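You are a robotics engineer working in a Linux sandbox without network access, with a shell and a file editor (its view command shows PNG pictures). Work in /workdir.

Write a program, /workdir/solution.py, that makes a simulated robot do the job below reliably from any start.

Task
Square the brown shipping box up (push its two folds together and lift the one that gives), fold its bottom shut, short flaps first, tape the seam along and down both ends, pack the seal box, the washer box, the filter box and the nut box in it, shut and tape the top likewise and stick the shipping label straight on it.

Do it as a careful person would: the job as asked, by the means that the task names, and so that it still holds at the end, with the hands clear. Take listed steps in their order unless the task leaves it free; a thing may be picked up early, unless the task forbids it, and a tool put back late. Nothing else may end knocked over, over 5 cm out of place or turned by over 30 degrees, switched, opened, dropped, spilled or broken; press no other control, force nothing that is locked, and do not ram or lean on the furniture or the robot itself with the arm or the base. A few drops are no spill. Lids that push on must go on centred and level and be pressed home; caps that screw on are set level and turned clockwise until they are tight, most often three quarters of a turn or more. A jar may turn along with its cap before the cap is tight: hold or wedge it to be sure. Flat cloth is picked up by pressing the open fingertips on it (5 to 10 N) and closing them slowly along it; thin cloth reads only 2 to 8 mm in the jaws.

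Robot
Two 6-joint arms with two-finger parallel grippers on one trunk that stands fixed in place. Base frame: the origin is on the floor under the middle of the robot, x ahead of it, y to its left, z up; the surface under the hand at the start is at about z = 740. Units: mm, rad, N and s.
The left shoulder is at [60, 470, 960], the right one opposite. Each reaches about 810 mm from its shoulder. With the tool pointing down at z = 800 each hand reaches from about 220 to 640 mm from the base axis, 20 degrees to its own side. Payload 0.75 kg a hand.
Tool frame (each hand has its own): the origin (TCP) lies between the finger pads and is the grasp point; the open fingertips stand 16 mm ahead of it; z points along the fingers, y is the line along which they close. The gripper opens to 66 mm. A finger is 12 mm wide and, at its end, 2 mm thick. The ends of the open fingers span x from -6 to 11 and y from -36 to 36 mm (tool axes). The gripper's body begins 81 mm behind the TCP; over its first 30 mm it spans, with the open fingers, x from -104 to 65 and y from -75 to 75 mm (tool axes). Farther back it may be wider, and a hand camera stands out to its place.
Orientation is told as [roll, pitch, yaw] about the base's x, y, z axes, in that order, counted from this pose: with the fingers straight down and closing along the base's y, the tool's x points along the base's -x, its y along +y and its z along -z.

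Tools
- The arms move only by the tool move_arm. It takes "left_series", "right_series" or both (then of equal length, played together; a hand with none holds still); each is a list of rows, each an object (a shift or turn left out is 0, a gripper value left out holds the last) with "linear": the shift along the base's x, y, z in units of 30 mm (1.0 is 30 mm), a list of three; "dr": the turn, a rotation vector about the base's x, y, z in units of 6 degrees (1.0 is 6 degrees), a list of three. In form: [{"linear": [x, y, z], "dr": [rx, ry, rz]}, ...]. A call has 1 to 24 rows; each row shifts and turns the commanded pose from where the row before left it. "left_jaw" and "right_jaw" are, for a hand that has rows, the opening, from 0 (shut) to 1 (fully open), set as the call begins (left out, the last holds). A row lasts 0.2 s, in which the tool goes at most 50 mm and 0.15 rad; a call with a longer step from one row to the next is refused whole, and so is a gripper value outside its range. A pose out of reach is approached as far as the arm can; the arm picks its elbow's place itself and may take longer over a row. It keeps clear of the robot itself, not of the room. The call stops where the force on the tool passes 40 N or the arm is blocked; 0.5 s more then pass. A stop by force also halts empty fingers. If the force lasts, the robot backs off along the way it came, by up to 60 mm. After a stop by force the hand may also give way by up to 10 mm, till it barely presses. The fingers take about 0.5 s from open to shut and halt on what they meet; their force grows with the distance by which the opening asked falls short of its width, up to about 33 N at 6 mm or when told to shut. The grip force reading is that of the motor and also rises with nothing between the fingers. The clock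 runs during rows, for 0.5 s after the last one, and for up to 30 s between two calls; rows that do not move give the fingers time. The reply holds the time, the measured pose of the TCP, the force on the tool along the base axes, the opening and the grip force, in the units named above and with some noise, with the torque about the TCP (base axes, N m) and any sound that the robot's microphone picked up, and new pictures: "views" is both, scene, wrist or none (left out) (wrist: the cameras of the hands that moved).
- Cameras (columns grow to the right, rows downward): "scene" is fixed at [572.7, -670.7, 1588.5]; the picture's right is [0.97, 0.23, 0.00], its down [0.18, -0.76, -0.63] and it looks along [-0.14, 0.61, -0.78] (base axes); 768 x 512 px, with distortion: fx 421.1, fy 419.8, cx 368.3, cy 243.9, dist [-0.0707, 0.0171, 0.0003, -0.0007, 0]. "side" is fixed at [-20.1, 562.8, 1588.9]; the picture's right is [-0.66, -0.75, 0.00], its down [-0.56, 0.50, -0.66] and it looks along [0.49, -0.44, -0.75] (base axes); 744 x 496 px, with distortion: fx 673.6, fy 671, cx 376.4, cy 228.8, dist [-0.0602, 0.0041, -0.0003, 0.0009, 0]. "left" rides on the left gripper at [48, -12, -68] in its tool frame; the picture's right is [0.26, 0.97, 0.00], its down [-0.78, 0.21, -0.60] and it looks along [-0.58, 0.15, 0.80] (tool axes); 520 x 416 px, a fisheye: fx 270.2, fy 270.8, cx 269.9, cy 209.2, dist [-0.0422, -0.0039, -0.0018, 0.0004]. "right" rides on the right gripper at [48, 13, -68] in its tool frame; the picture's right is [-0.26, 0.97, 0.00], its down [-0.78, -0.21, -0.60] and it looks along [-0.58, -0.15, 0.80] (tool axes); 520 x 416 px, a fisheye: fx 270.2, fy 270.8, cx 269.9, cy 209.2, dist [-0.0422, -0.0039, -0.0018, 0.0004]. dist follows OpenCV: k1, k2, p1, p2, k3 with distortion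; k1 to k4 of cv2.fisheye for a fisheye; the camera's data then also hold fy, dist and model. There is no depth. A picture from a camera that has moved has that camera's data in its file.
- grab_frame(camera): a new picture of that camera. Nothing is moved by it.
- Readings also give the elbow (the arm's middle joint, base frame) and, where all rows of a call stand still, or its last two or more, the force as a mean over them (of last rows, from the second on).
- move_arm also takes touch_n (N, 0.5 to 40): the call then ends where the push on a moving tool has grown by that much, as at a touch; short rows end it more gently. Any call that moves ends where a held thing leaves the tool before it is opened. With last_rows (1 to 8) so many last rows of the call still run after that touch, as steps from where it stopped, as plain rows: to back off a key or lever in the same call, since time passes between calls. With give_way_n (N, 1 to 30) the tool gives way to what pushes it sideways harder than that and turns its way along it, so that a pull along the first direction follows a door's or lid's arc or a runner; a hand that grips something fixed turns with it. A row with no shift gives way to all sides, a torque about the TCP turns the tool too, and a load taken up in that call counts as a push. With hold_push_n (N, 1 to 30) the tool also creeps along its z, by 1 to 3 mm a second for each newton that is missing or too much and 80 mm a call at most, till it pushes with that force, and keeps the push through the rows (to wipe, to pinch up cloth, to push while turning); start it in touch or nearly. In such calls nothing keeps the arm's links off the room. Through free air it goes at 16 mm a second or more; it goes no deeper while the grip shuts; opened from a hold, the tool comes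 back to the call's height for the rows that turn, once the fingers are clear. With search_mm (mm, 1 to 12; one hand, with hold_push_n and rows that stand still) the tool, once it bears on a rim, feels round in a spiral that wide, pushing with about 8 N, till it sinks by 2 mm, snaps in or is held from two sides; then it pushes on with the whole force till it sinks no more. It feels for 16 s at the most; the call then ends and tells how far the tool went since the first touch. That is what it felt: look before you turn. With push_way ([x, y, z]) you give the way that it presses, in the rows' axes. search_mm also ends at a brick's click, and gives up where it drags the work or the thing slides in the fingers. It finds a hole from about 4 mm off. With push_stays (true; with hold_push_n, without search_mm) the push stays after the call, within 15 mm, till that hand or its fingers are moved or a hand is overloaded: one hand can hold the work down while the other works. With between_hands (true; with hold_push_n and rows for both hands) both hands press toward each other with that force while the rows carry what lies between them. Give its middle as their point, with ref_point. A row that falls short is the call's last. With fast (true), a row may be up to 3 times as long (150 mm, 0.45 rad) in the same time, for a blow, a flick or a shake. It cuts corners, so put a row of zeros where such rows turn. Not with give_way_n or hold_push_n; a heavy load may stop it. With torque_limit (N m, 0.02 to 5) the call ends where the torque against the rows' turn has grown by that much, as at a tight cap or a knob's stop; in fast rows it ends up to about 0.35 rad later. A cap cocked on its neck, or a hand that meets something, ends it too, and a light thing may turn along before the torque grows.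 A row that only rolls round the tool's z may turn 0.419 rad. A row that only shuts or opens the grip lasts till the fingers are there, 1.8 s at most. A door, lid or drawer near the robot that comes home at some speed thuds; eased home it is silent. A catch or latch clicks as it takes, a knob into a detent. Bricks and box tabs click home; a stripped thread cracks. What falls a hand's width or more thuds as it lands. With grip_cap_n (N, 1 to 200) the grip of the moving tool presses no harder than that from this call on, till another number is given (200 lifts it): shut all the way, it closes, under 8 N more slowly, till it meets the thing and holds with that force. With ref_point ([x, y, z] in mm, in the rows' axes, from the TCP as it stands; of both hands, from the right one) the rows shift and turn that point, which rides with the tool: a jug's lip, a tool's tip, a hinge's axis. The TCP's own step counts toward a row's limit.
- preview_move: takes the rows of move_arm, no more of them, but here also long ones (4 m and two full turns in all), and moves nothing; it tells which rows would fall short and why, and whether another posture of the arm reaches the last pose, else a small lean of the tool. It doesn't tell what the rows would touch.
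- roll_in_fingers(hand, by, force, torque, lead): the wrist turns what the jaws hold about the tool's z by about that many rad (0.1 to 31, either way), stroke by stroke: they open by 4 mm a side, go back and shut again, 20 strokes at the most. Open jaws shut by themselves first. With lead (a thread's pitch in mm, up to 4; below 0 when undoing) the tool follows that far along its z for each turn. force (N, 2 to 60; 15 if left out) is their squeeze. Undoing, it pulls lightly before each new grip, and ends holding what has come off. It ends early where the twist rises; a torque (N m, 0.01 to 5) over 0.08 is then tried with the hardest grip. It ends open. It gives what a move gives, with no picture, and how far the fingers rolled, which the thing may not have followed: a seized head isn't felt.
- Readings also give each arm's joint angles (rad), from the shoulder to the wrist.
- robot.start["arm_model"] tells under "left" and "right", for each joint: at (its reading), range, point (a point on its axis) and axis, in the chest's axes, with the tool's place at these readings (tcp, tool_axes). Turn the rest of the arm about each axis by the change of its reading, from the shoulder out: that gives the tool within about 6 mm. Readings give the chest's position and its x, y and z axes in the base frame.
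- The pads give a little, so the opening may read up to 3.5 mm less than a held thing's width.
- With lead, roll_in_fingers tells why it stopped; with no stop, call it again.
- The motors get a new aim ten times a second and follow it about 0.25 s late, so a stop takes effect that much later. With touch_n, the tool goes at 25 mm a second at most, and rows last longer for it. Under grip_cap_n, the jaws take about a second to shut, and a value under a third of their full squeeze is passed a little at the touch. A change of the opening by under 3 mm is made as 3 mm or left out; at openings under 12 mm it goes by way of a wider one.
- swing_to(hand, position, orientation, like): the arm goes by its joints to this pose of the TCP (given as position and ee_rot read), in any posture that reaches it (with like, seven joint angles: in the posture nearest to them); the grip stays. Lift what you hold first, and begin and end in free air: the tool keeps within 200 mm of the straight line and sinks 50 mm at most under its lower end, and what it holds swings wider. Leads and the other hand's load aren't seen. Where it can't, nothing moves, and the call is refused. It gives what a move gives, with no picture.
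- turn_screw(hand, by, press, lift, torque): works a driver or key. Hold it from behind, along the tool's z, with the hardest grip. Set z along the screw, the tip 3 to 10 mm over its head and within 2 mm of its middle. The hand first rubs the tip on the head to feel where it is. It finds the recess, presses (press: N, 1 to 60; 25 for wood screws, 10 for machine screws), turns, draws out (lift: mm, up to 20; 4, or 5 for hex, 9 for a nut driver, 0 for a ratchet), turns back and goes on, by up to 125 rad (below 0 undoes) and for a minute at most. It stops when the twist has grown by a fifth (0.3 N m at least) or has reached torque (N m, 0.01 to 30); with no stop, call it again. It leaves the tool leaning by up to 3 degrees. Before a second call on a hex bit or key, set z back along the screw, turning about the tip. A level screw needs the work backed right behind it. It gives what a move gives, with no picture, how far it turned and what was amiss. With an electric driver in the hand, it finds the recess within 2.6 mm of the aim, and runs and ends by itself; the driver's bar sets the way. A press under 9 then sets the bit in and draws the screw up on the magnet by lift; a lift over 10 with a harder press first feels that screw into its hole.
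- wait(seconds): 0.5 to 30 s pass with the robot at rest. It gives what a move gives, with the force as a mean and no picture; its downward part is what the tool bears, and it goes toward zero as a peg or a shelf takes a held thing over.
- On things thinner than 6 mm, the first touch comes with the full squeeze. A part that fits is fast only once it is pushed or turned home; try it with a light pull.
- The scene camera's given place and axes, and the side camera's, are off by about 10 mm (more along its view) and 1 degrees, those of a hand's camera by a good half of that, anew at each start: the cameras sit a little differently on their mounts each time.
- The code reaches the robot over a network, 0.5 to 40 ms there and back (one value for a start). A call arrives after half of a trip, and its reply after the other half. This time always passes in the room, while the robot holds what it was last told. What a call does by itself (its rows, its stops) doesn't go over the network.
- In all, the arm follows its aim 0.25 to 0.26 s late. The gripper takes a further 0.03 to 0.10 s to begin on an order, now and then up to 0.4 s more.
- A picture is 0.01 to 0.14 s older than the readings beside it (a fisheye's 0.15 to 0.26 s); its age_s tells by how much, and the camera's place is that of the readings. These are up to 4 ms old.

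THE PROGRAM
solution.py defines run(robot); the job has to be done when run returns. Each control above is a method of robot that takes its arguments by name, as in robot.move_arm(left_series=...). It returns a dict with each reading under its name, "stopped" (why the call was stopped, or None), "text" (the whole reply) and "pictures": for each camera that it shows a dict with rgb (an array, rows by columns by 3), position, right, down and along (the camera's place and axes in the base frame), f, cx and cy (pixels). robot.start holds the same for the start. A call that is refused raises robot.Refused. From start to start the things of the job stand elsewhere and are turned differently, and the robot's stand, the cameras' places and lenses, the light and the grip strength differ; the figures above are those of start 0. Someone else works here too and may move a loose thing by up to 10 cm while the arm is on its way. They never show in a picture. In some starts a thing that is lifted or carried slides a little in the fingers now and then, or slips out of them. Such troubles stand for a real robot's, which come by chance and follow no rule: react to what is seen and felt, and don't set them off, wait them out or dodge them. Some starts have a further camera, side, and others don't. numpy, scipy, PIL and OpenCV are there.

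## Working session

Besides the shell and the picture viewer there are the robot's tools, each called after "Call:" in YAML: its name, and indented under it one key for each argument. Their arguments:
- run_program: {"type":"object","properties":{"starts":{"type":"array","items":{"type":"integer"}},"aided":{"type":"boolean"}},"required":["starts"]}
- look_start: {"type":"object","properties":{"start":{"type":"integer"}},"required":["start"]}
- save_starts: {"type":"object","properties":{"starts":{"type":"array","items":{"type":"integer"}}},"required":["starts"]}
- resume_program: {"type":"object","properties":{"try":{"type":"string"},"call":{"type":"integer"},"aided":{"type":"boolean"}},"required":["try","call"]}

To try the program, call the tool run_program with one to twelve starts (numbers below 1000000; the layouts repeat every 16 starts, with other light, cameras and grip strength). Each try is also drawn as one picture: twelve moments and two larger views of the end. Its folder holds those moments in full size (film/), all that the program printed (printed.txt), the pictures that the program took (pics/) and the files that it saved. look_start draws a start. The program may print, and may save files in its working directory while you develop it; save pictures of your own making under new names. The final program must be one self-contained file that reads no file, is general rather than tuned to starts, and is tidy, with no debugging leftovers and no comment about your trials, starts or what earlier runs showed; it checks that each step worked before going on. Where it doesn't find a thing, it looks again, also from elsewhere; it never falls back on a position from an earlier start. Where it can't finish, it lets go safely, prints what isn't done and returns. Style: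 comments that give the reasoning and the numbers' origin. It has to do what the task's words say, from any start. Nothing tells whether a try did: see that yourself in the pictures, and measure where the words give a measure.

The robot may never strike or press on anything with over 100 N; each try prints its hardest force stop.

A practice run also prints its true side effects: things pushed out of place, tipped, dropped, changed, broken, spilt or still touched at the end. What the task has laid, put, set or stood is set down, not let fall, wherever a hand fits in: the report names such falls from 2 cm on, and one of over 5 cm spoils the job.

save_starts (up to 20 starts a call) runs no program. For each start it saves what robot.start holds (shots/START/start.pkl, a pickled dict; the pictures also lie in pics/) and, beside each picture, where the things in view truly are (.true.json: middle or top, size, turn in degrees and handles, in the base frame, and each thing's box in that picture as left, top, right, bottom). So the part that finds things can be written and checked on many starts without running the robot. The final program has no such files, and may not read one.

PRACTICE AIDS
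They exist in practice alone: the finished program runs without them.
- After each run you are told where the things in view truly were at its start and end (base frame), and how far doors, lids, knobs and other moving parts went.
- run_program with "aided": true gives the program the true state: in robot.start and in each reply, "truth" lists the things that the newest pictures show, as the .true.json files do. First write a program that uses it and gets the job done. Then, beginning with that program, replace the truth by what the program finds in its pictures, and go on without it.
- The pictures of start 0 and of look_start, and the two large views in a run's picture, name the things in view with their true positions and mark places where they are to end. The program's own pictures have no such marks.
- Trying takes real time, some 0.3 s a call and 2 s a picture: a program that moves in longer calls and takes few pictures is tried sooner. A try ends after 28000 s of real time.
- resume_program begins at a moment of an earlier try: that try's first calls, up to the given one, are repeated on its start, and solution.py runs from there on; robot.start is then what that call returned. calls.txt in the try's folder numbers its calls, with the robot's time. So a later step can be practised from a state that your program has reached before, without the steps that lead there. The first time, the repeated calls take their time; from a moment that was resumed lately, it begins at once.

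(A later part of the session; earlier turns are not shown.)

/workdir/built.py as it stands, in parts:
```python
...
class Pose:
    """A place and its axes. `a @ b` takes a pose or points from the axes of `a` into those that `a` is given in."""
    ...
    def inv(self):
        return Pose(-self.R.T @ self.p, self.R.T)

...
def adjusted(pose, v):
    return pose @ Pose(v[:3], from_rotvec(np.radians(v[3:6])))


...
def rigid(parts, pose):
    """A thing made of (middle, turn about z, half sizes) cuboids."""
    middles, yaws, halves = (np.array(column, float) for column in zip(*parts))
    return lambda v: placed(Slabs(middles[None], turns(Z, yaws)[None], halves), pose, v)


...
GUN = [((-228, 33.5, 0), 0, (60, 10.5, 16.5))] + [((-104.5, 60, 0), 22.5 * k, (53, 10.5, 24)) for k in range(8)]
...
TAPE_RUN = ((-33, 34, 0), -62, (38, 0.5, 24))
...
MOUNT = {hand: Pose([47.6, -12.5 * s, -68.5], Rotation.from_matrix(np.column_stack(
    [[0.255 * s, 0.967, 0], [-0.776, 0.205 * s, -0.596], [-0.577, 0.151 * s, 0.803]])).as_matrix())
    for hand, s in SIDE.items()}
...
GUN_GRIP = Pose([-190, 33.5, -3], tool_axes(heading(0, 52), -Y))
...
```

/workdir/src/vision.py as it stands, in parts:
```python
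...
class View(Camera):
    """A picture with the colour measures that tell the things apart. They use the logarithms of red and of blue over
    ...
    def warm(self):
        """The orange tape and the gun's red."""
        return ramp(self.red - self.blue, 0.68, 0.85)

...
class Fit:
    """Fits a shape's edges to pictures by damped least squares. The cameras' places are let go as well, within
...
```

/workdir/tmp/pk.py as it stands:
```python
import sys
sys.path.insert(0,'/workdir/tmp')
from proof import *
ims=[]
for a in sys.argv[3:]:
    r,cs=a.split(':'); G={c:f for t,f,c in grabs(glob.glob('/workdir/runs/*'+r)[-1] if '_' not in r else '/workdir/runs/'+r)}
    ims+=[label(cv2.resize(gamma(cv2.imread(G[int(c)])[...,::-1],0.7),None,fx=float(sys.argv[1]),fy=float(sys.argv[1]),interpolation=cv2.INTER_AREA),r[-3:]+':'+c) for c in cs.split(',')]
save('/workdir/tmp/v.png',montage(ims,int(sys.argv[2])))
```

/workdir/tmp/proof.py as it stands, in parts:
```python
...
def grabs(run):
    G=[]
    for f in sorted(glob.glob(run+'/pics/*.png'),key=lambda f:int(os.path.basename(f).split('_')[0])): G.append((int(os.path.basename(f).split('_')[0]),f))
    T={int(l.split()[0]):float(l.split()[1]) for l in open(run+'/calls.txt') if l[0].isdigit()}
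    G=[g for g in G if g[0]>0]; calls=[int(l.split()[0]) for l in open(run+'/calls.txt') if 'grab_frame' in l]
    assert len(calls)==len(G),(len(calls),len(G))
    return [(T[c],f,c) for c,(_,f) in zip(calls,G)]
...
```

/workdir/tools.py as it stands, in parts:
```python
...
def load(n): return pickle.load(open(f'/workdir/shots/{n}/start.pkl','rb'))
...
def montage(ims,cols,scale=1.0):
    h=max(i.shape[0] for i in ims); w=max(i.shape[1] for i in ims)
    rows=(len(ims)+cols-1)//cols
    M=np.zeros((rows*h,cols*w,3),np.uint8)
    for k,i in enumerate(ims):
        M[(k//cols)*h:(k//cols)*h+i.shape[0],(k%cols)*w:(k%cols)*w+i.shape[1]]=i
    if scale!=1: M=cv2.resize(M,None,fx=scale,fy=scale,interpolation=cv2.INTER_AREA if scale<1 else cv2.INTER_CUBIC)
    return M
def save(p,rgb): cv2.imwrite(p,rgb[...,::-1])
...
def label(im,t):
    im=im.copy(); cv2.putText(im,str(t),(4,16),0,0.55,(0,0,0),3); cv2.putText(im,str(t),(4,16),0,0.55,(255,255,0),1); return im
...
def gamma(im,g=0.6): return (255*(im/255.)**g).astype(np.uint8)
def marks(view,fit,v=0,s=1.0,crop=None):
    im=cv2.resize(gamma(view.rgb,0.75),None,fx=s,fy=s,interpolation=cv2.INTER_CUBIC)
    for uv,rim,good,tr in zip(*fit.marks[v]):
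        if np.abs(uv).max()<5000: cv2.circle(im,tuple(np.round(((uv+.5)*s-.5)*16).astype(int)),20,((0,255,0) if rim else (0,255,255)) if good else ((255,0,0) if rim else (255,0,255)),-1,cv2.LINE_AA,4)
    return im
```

View /workdir/tmp/v.png

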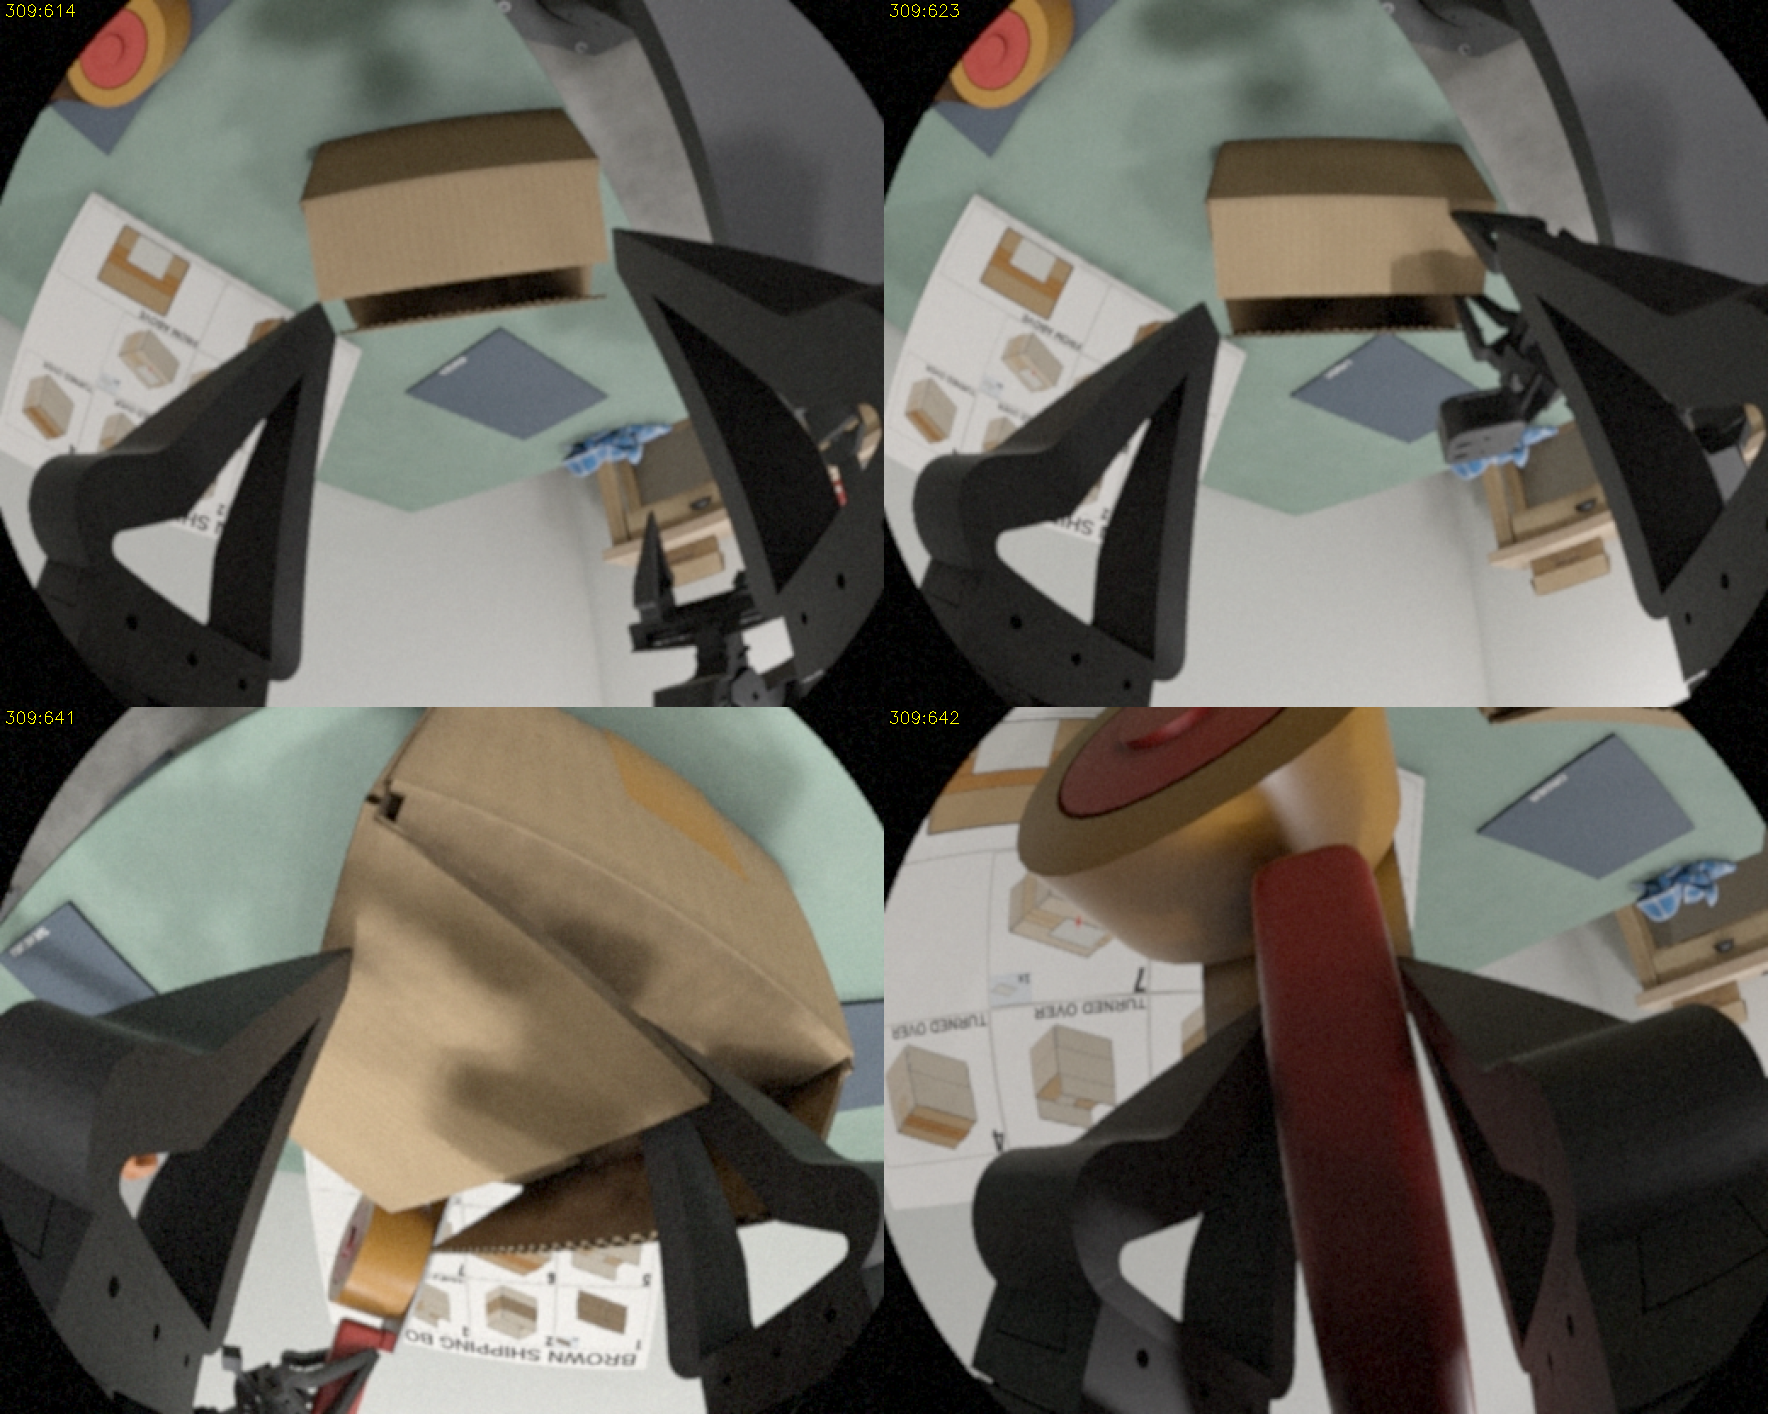

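```bash
cd /workdir && ./py tmp/pk.py 1.2 3 107_start319:275,284,285,328,420,421
```

```text
(no output)
```

View /workdir/tmp/v.png

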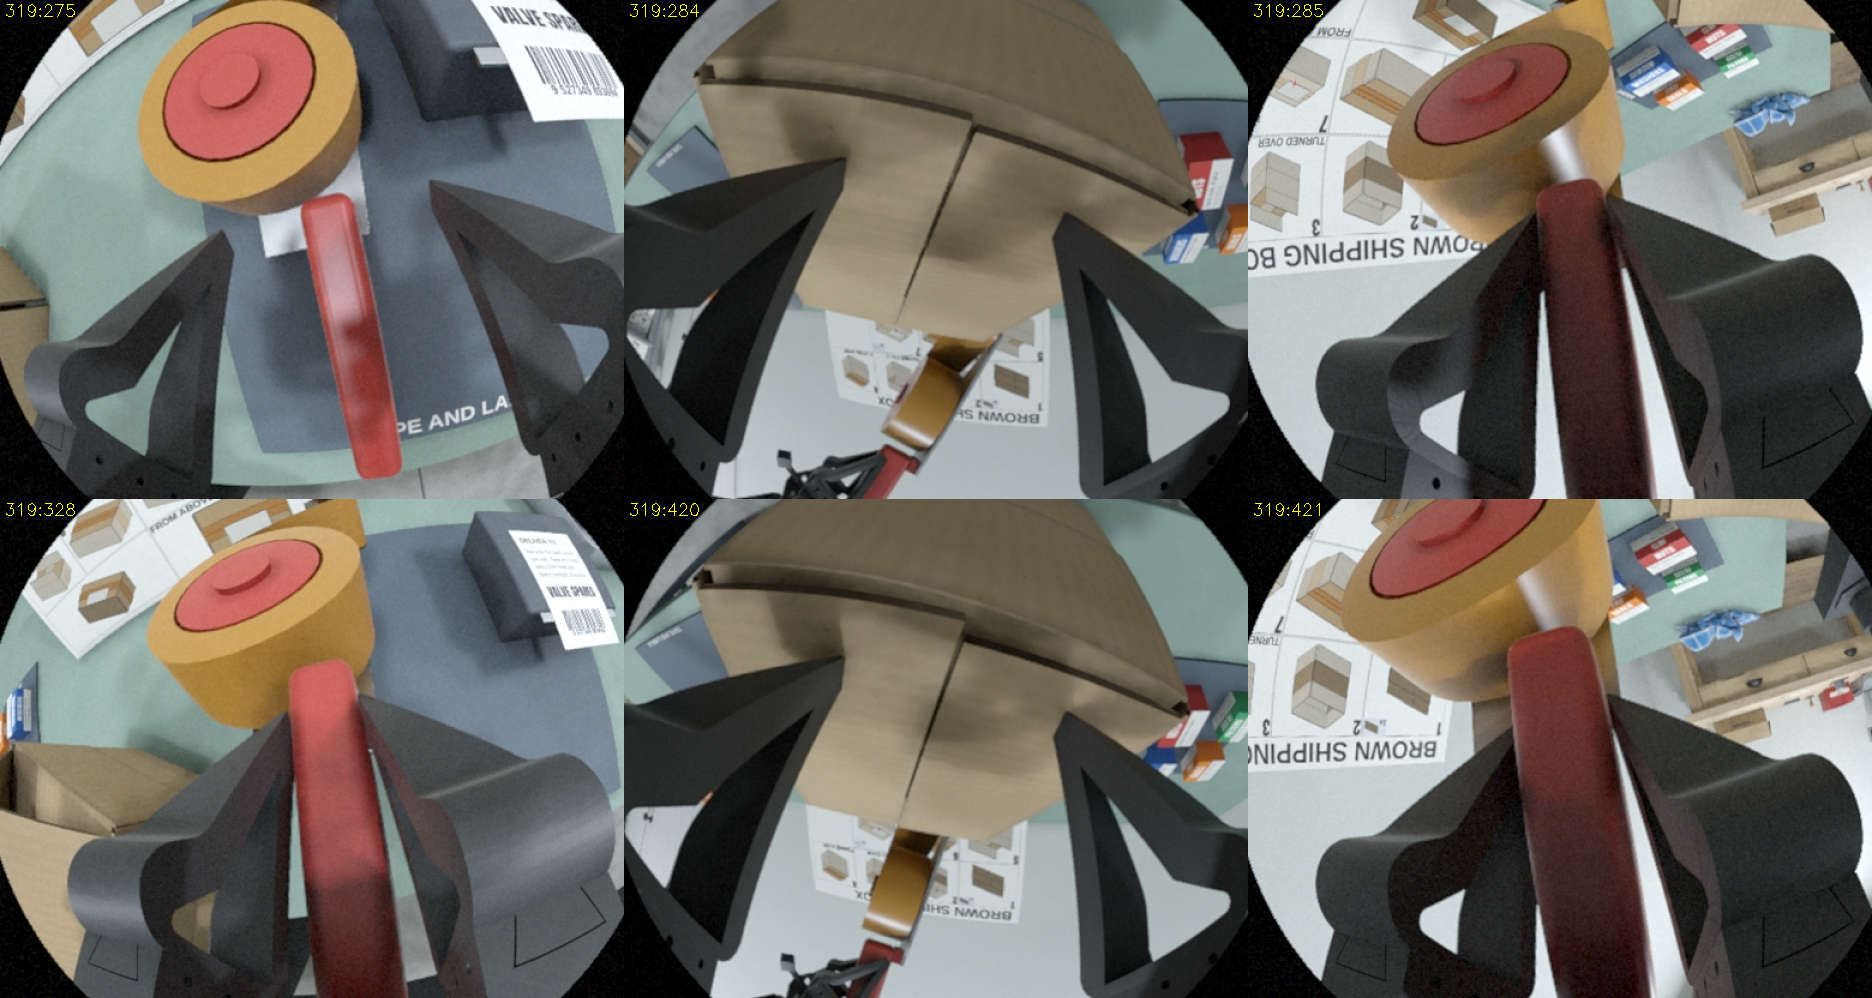

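```bash
cd /workdir && cat > tmp/gp2.py <<'E'
import sys
sys.path.insert(0,'/workdir/tmp')
from proof import *
from main import *
import time
def vw(f):
    pic=json.load(open(f[:-4]+'.json')); pic['rgb']=cv2.imread(f)[...,::-1].copy(); return View(pic,(3,0.6))
def right_view(run,c):
    G={c:f for t,f,c in grabs('/workdir/runs/'+run)}; v=vw(G[c]); v.pose=MOUNT['right']
    return v
ims=[]
for run,cs in (('107_start319',(285,328,375,421,457)),('107_start309',(642,))):
    for c in cs:
        v=right_view(run,c); handle=GUN_GRIP.inv()@Pose(GUN_GRIP.p); parts=[(p-GUN_GRIP.p,yaw,half) for p,yaw,half in GUN+[TAPE_RUN]]
        fits=[]
        for x in (-10,0,10,20):
          for z in (0,-8,-16):
            for d in (-10,0,10,20):
                fits.append(Fit([v],[v.warm()],rigid(parts,handle),[x,0,z,0,d,0],[8,1,8,3,8,2]))
        fits.sort(key=lambda f:-f.quality*f.found)
        for fit in fits[:3]:
            G=Pose(GUN_GRIP.p)@adjusted(handle,fit.x).inv()
            print(run[-3:],c,'q%.2f n%d'%(fit.quality,fit.found),f0(fit.x),'grip',f1(G.p),'delta %.1f'%np.degrees(np.arctan2(-G.R[2,2],G.R[0,2])))
        fit=fits[0]
        im=gamma(v.rgb,0.7).copy(); uv,rim,good,tr=fit.marks[0]
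        for p,g,r in zip(uv,good,rim): cv2.circle(im,(int(p[0]),int(p[1])),2,(0,255,0) if g else (0,0,255) if r else (255,255,0),-1)
        ims.append(label(im,str(c)))
        if c in (285,328,421): ims.append(np.dstack([(v.warm()*255).astype(np.uint8)]*3))
save('/workdir/tmp/v.png',montage(ims,3))
E
time ./py tmp/gp2.py
```

```text
319 285 q0.31 n12 [15 -0 -15 -1 6 -1] grip [-206.8 33.2 10.6] delta 45.5
319 285 q0.29 n12 [18 -0 -16 -1 1 -1] grip [-207.9 33.1 13.0] delta 50.6
319 285 q0.25 n14 [-8 -0 -20 0 26 1] grip [-191.8 33.7 18.6] delta 26.0
319 328 q0.64 n41 [-4 -0 -23 1 26 0] grip [-196.7 33.8 19.3] delta 25.6
319 328 q0.33 n20 [-8 0 -19 -1 17 1] grip [-187.7 33.2 17.2] delta 35.2
319 328 q0.31 n19 [-9 0 -23 -1 15 0] grip [-187.8 32.9 21.7] delta 37.0
319 375 q0.75 n44 [-3 -0 -5 1 14 1] grip [-187.9 33.6 2.9] delta 38.4
319 375 q0.73 n43 [-2 -0 -6 1 13 1] grip [-189.5 33.6 3.7] delta 38.5
319 375 q0.73 n43 [-1 -0 -6 1 13 1] grip [-190.8 33.6 3.3] delta 38.5
319 421 q0.43 n19 [6 0 -9 0 15 -0] grip [-198.1 33.5 4.2] delta 37.2
319 421 q0.43 n18 [21 -0 -11 -1 16 -0] grip [-213.1 33.3 1.7] delta 36.2
319 421 q0.40 n19 [7 0 -13 -1 13 -1] grip [-199.8 33.2 7.6] delta 38.6
319 457 q0.63 n32 [5 0 -7 0 13 -0] grip [-196.8 33.5 2.7] delta 39.2
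319 457 q0.61 n31 [2 0 -8 1 12 -1] grip [-193.5 33.5 4.5] delta 40.0
319 457 q0.58 n29 [3 0 -10 1 12 -1] grip [-194.9 33.5 6.1] delta 40.4
309 642 q0.50 n26 [8 -0 -8 1 15 0] grip [-199.4 33.8 2.8] delta 37.0
309 642 q0.48 n24 [5 -0 -5 1 14 1] grip [-196.1 33.8 0.6] delta 37.6
309 642 q0.49 n20 [19 -0 -16 -2 9 -2] grip [-211.1 32.5 10.0] delta 43.0
real	0m8.036s
user	0m8.166s
sys	0m0.062s
```

View /workdir/tmp/v.png

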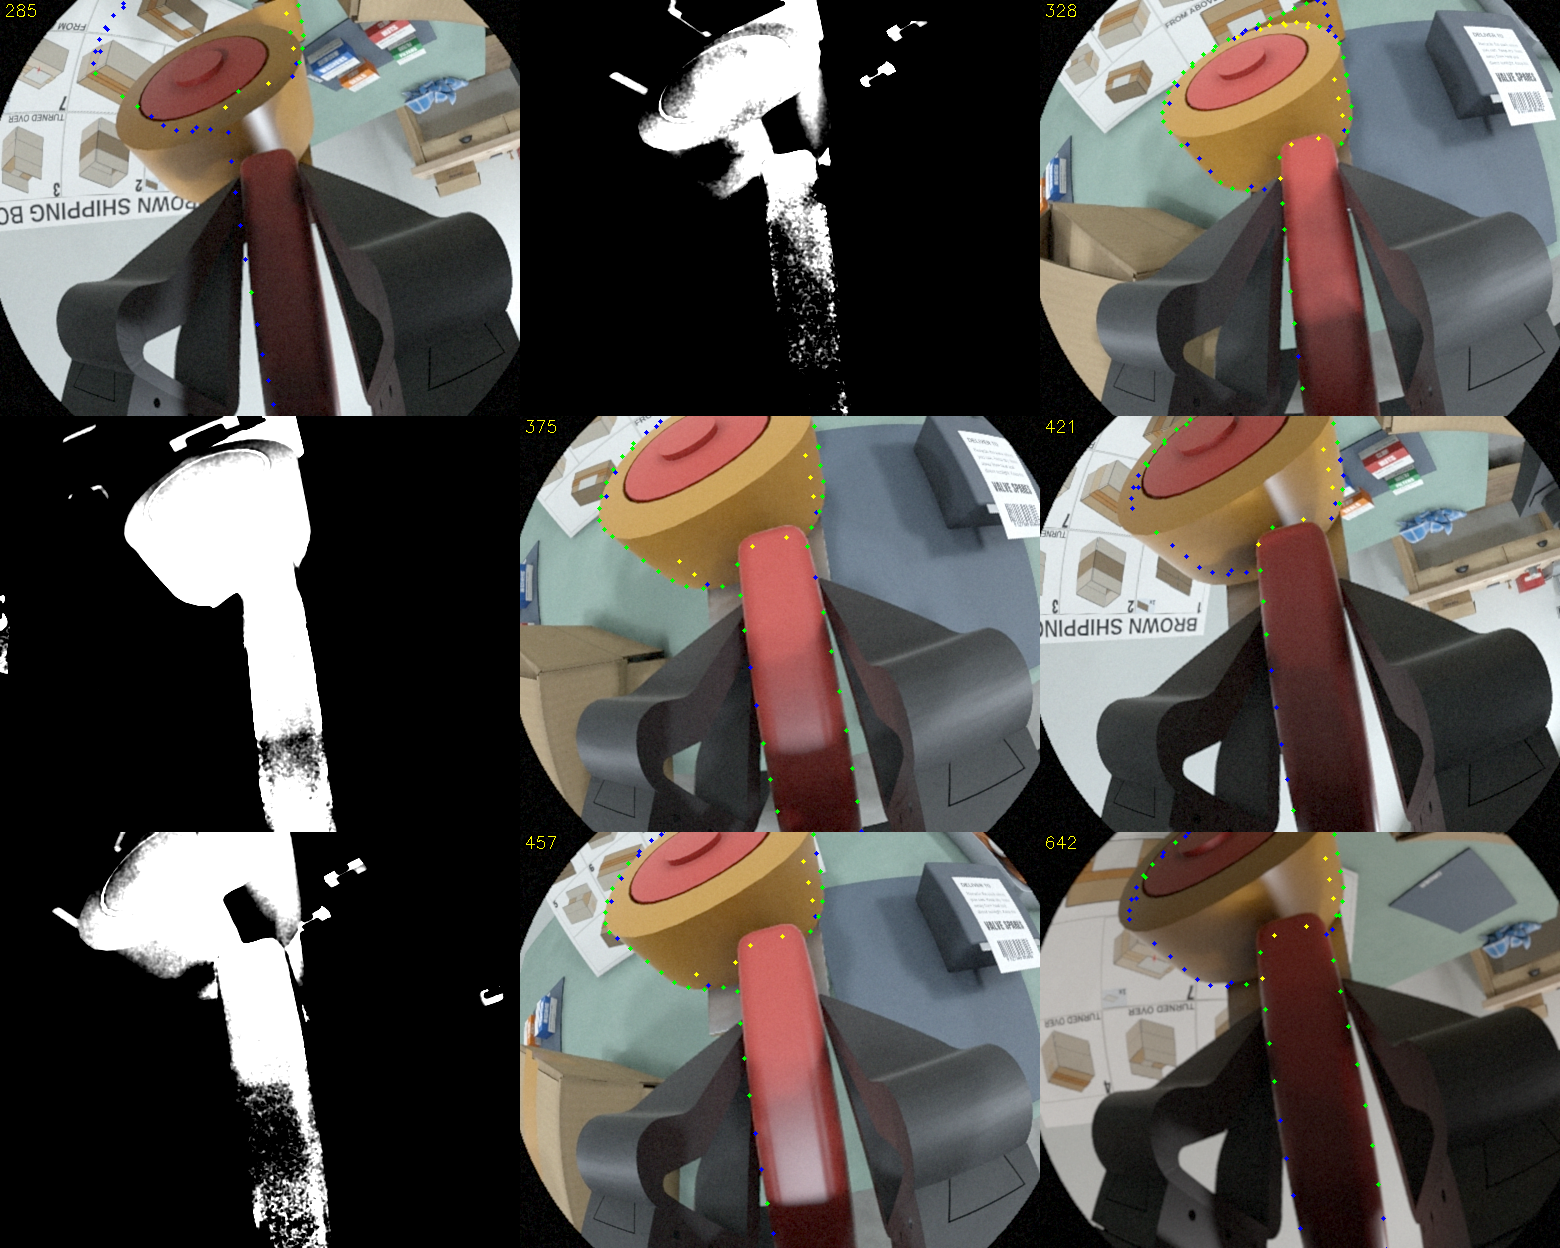

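```bash
cd /workdir && grep -n -A22 "def gun_pose" exp3.py; grep -n -A10 "def true_grip" exp3.py; grep -h -A2 "the grip" runs/106_*/log.txt | grep -v "^--" | cut -c1-130 | grep -E "the grip|seen grip|true" | head -120
```

```text
38:def gun_pose(rig):
39-    g=things(rig.reply).get('red tape gun'); H=rig.pose('right')
40-    if not g: return None
41-    c,h=vec(*g['centre']),vec(*g['handles'][0])
42-    R=Rotation.align_vectors([unit(c-h),-H.R[:,1]],[unit(vec(93,17,0)),Y],weights=[100,1])[0].as_matrix()
43-    return Pose(c-R@vec(-141.5,50.5,0),R)
44-def gunlog(rig,T,G,tag=''):
45-    K=gun_pose(rig); H=rig.pose('right'); Ti=T.inv(); b=things(rig.reply)
46-    s='%s cmd %s read %s'%(tag,f0((Ti@rig.aim['right']@G.inv()).p),f0((Ti@H@G.inv()).p))
47-    if K:
48-        k=Ti@K; g=K.inv()@H
49-        s+=' true %s tau %.0f lean %.0f dl %.0f tw %.0f'%(f0(k.p),np.degrees(np.arctan2(k.R[0,0],-k.R[2,0])),np.degrees(np.arcsin(k.R[1,0])),np.degrees(np.arctan2(-g.R[2,2],g.R[0,2])),np.degrees(np.arcsin(g.R[1,2])))
50-    s+=' F%s w%.1f'%(f0(T.R.T@rig.force('right')),rig.width('right'))
51-    s+=' '+' '.join('%s=%.0f'%(k[0]+k.split()[1][0],b[k]['now']) for k in b if k.split()[0] in('front','back') and k.endswith('flap') and b[k]['now']>10)
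52-    if 'inside top' in b: s+=' box '+f0(Ti@vec(*b['inside top']['centre']))
53-    P(s); extra(rig)
54-def side_hold(T,z,x=20,y=58,az=-35,dip=60):
55-    return tip_pose(T@vec(x,y,z),hand_axes(az_of(T)+az,dip),(2,0,16))
56-def gunhull(K):
57-    from dev import _surf
58-    return K@np.vstack([_surf(-156,12,-12,113,-29,29),_surf(-295,-156,23,43,-18,18)])
59-def side_hold(T,z,x=-40,y=62,az=-50,dip=55,roll=-60):
60-    return tip_pose(T@vec(x,y,z),hand_axes(az_of(T)+az,dip,roll),(2,0,16))
26:def true_grip(rig):
27-    """tool pose in the gun's frame, from the truth"""
28-    g=things(rig.reply).get('red tape gun'); H=rig.pose('right')
29-    if not g: return None
30-    c,h=vec(*g['centre']),vec(*g['handles'][0])
31-    R=Rotation.align_vectors([unit(c-h),-H.R[:,1]],[unit(vec(93,17,0)),Y],weights=[100,1])[0].as_matrix()
32-    K=Pose(c-R@vec(-141.5,50.5,0),R); G=K.inv()@H
33-    P('   grip p',f1(G.p),'delta %.1f'%np.degrees(np.arctan2(-G.R[2,2],G.R[0,2])),'twist %.1f'%np.degrees(np.arcsin(G.R[1,2])),'w %.1f'%rig.width('right'))
34-    return G
35-def jpath(hand,poses,n=10,bent=1):
36-    q=[joints_for(hand,p,bent)[0] for p in poses]
  see#26 the grip q0.48 n45 [5 0 -1 0 11 0] | 
   seen grip [-194.8 33.4 -2.9] delta 41.1 twist -0.2
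  see#27 the grip q0.53 n24 [2 0 0 -0 1 -1] | 
  see#61 the grip q0.51 n55 [6 0 -1 -0 13 0] | 
   seen grip [-196.2 33.5 -3.0] delta 39.5 twist 0.1
  see#62 the grip q0.53 n25 [1 -0 -4 -0 2 0] | 
  see#28 the grip q0.55 n55 [1 -0 -1 0 15 1] | 
   seen grip [-191.5 33.6 -2.3] delta 37.3 twist -0.4
  see#29 the grip q0.66 n31 [3 -0 -0 -1 1 -0] | 
  see#63 the grip q0.56 n55 [3 -0 -3 0 14 1] | 
   seen grip [-193.5 33.8 -1.3] delta 38.0 twist -0.8
  see#64 the grip q0.67 n30 [3 -0 1 -1 1 -1] | 
  see#28 the grip q0.58 n58 [1 0 -0 0 12 0] | 
   seen grip [-191.0 33.4 -3.2] delta 39.8 twist -0.2
  see#29 the grip q0.44 n19 [5 -0 -0 -1 1 -1] | 
  see#63 the grip q0.58 n54 [6 0 2 -1 14 0] | 
   seen grip [-195.1 33.5 -6.4] delta 38.0 twist 0.5
  see#64 the grip q0.50 n18 [4 -0 -0 -0 0 -1] | 
  see#22 the grip q0.53 n52 [2 -0 -3 1 10 0] | 
   seen grip [-192.1 33.6 0.1] delta 42.4 twist -0.7
  see#23 the grip q0.64 n30 [3 0 2 -0 4 -1] | 
  see#57 the grip q0.45 n44 [3 0 -4 0 11 0] | 
   seen grip [-194.0 33.4 0.5] delta 41.3 twist -0.1
  see#58 the grip q0.65 n30 [3 -0 4 0 2 -1] | 
  see#23 the grip q0.41 n41 [2 -0 -5 -0 13 1] | 
   seen grip [-192.7 33.5 1.5] delta 38.7 twist -0.0
  see#24 the grip q0.55 n23 [4 0 3 -0 0 -2] | 
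  see#58 the grip q0.49 n52 [3 0 -1 -1 14 0] | 
   seen grip [-193.0 33.4 -3.2] delta 37.6 twist 0.3
  see#59 the grip q0.52 n23 [4 0 -1 -0 -2 -1] | 
  see#23 the grip q0.52 n53 [3 -0 -2 0 14 0] | 
   seen grip [-193.7 33.6 -1.7] delta 37.8 twist -0.6
  see#24 the grip q0.59 n32 [3 -0 -0 -0 1 -1] | 
  see#58 the grip q0.49 n56 [7 0 0 0 11 0] | 
   seen grip [-196.7 33.4 -4.5] delta 41.4 twist -0.3
  see#59 the grip q0.60 n29 [5 -0 2 -0 1 -1] | 
  see#23 the grip q0.56 n63 [4 -0 0 0 1 1] | 
   seen grip [-194.3 33.8 -3.6] delta 51.2 twist -0.7
  see#24 the grip q0.64 n30 [2 -0 -0 -0 6 -0] | 
  see#58 the grip q0.62 n76 [-0 -1 -2 0 1 1] | 
   seen grip [-189.9 34.0 -1.5] delta 51.0 twist -0.8
  see#59 the grip q0.53 n26 [1 -0 1 -0 5 -1] | 
  see#34 the grip q0.59 n70 [3 -0 -0 0 2 1] | 
   seen grip [-193.2 33.8 -2.7] delta 50.3 twist -0.7
  see#35 the grip q0.61 n25 [2 -0 0 0 6 -0] | 
  see#69 the grip q0.59 n73 [2 -0 -0 1 0 1] | 
   seen grip [-192.1 33.8 -2.6] delta 52.0 twist -1.0
  see#70 the grip q0.50 n24 [2 -0 -0 0 5 -1] | 
  see#24 the grip q0.51 n49 [5 0 -1 0 12 -0] | 
   seen grip [-194.9 33.4 -2.9] delta 40.1 twist -0.3
  see#25 the grip q0.55 n26 [7 0 -0 -0 -1 -0] | 
  see#60 the grip q0.53 n48 [7 -0 -0 0 14 0] | 
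   seen grip [-197.1 33.7 -4.4] delta 38.1 twist -0.4
  see#61 the grip q0.49 n20 [7 -0 0 -0 1 -1] | 
  see#22 the grip q0.47 n46 [0 0 -5 -0 14 0] | 
   seen grip [-191.4 33.4 1.9] delta 37.8 twist 0.1
  see#23 the grip q0.61 n31 [1 0 2 0 -0 -0] | 
  see#62 the grip q0.44 n45 [2 0 -5 0 13 0] | 
   seen grip [-193.0 33.4 1.4] delta 39.0 twist -0.2
  see#63 the grip q0.55 n23 [2 0 2 -0 -0 -1] | 
  see#22 the grip q0.50 n59 [3 0 -2 1 1 -0] | 
   seen grip [-193.5 33.5 -1.4] delta 51.1 twist -0.8
  see#23 the grip q0.48 n24 [2 0 -1 -0 11 0] | 
  see#57 the grip q0.52 n64 [0 -0 -3 1 1 0] | 
   seen grip [-190.4 33.9 -0.4] delta 51.0 twist -1.0
  see#58 the grip q0.61 n34 [2 0 -1 -0 4 -1] | 
  see#23 the grip q0.52 n64 [2 0 -2 -0 2 -0] | 
   seen grip [-191.9 33.4 -0.9] delta 49.7 twist 0.4
  see#24 the grip q0.66 n39 [2 0 -3 0 1 0] | 
  see#71 the grip q0.54 n71 [-2 0 -2 -1 0 0] | 
   seen grip [-187.8 33.4 -1.2] delta 51.9 twist 0.3
  see#72 the grip q0.67 n37 [5 0 -1 0 4 -0] | 
```

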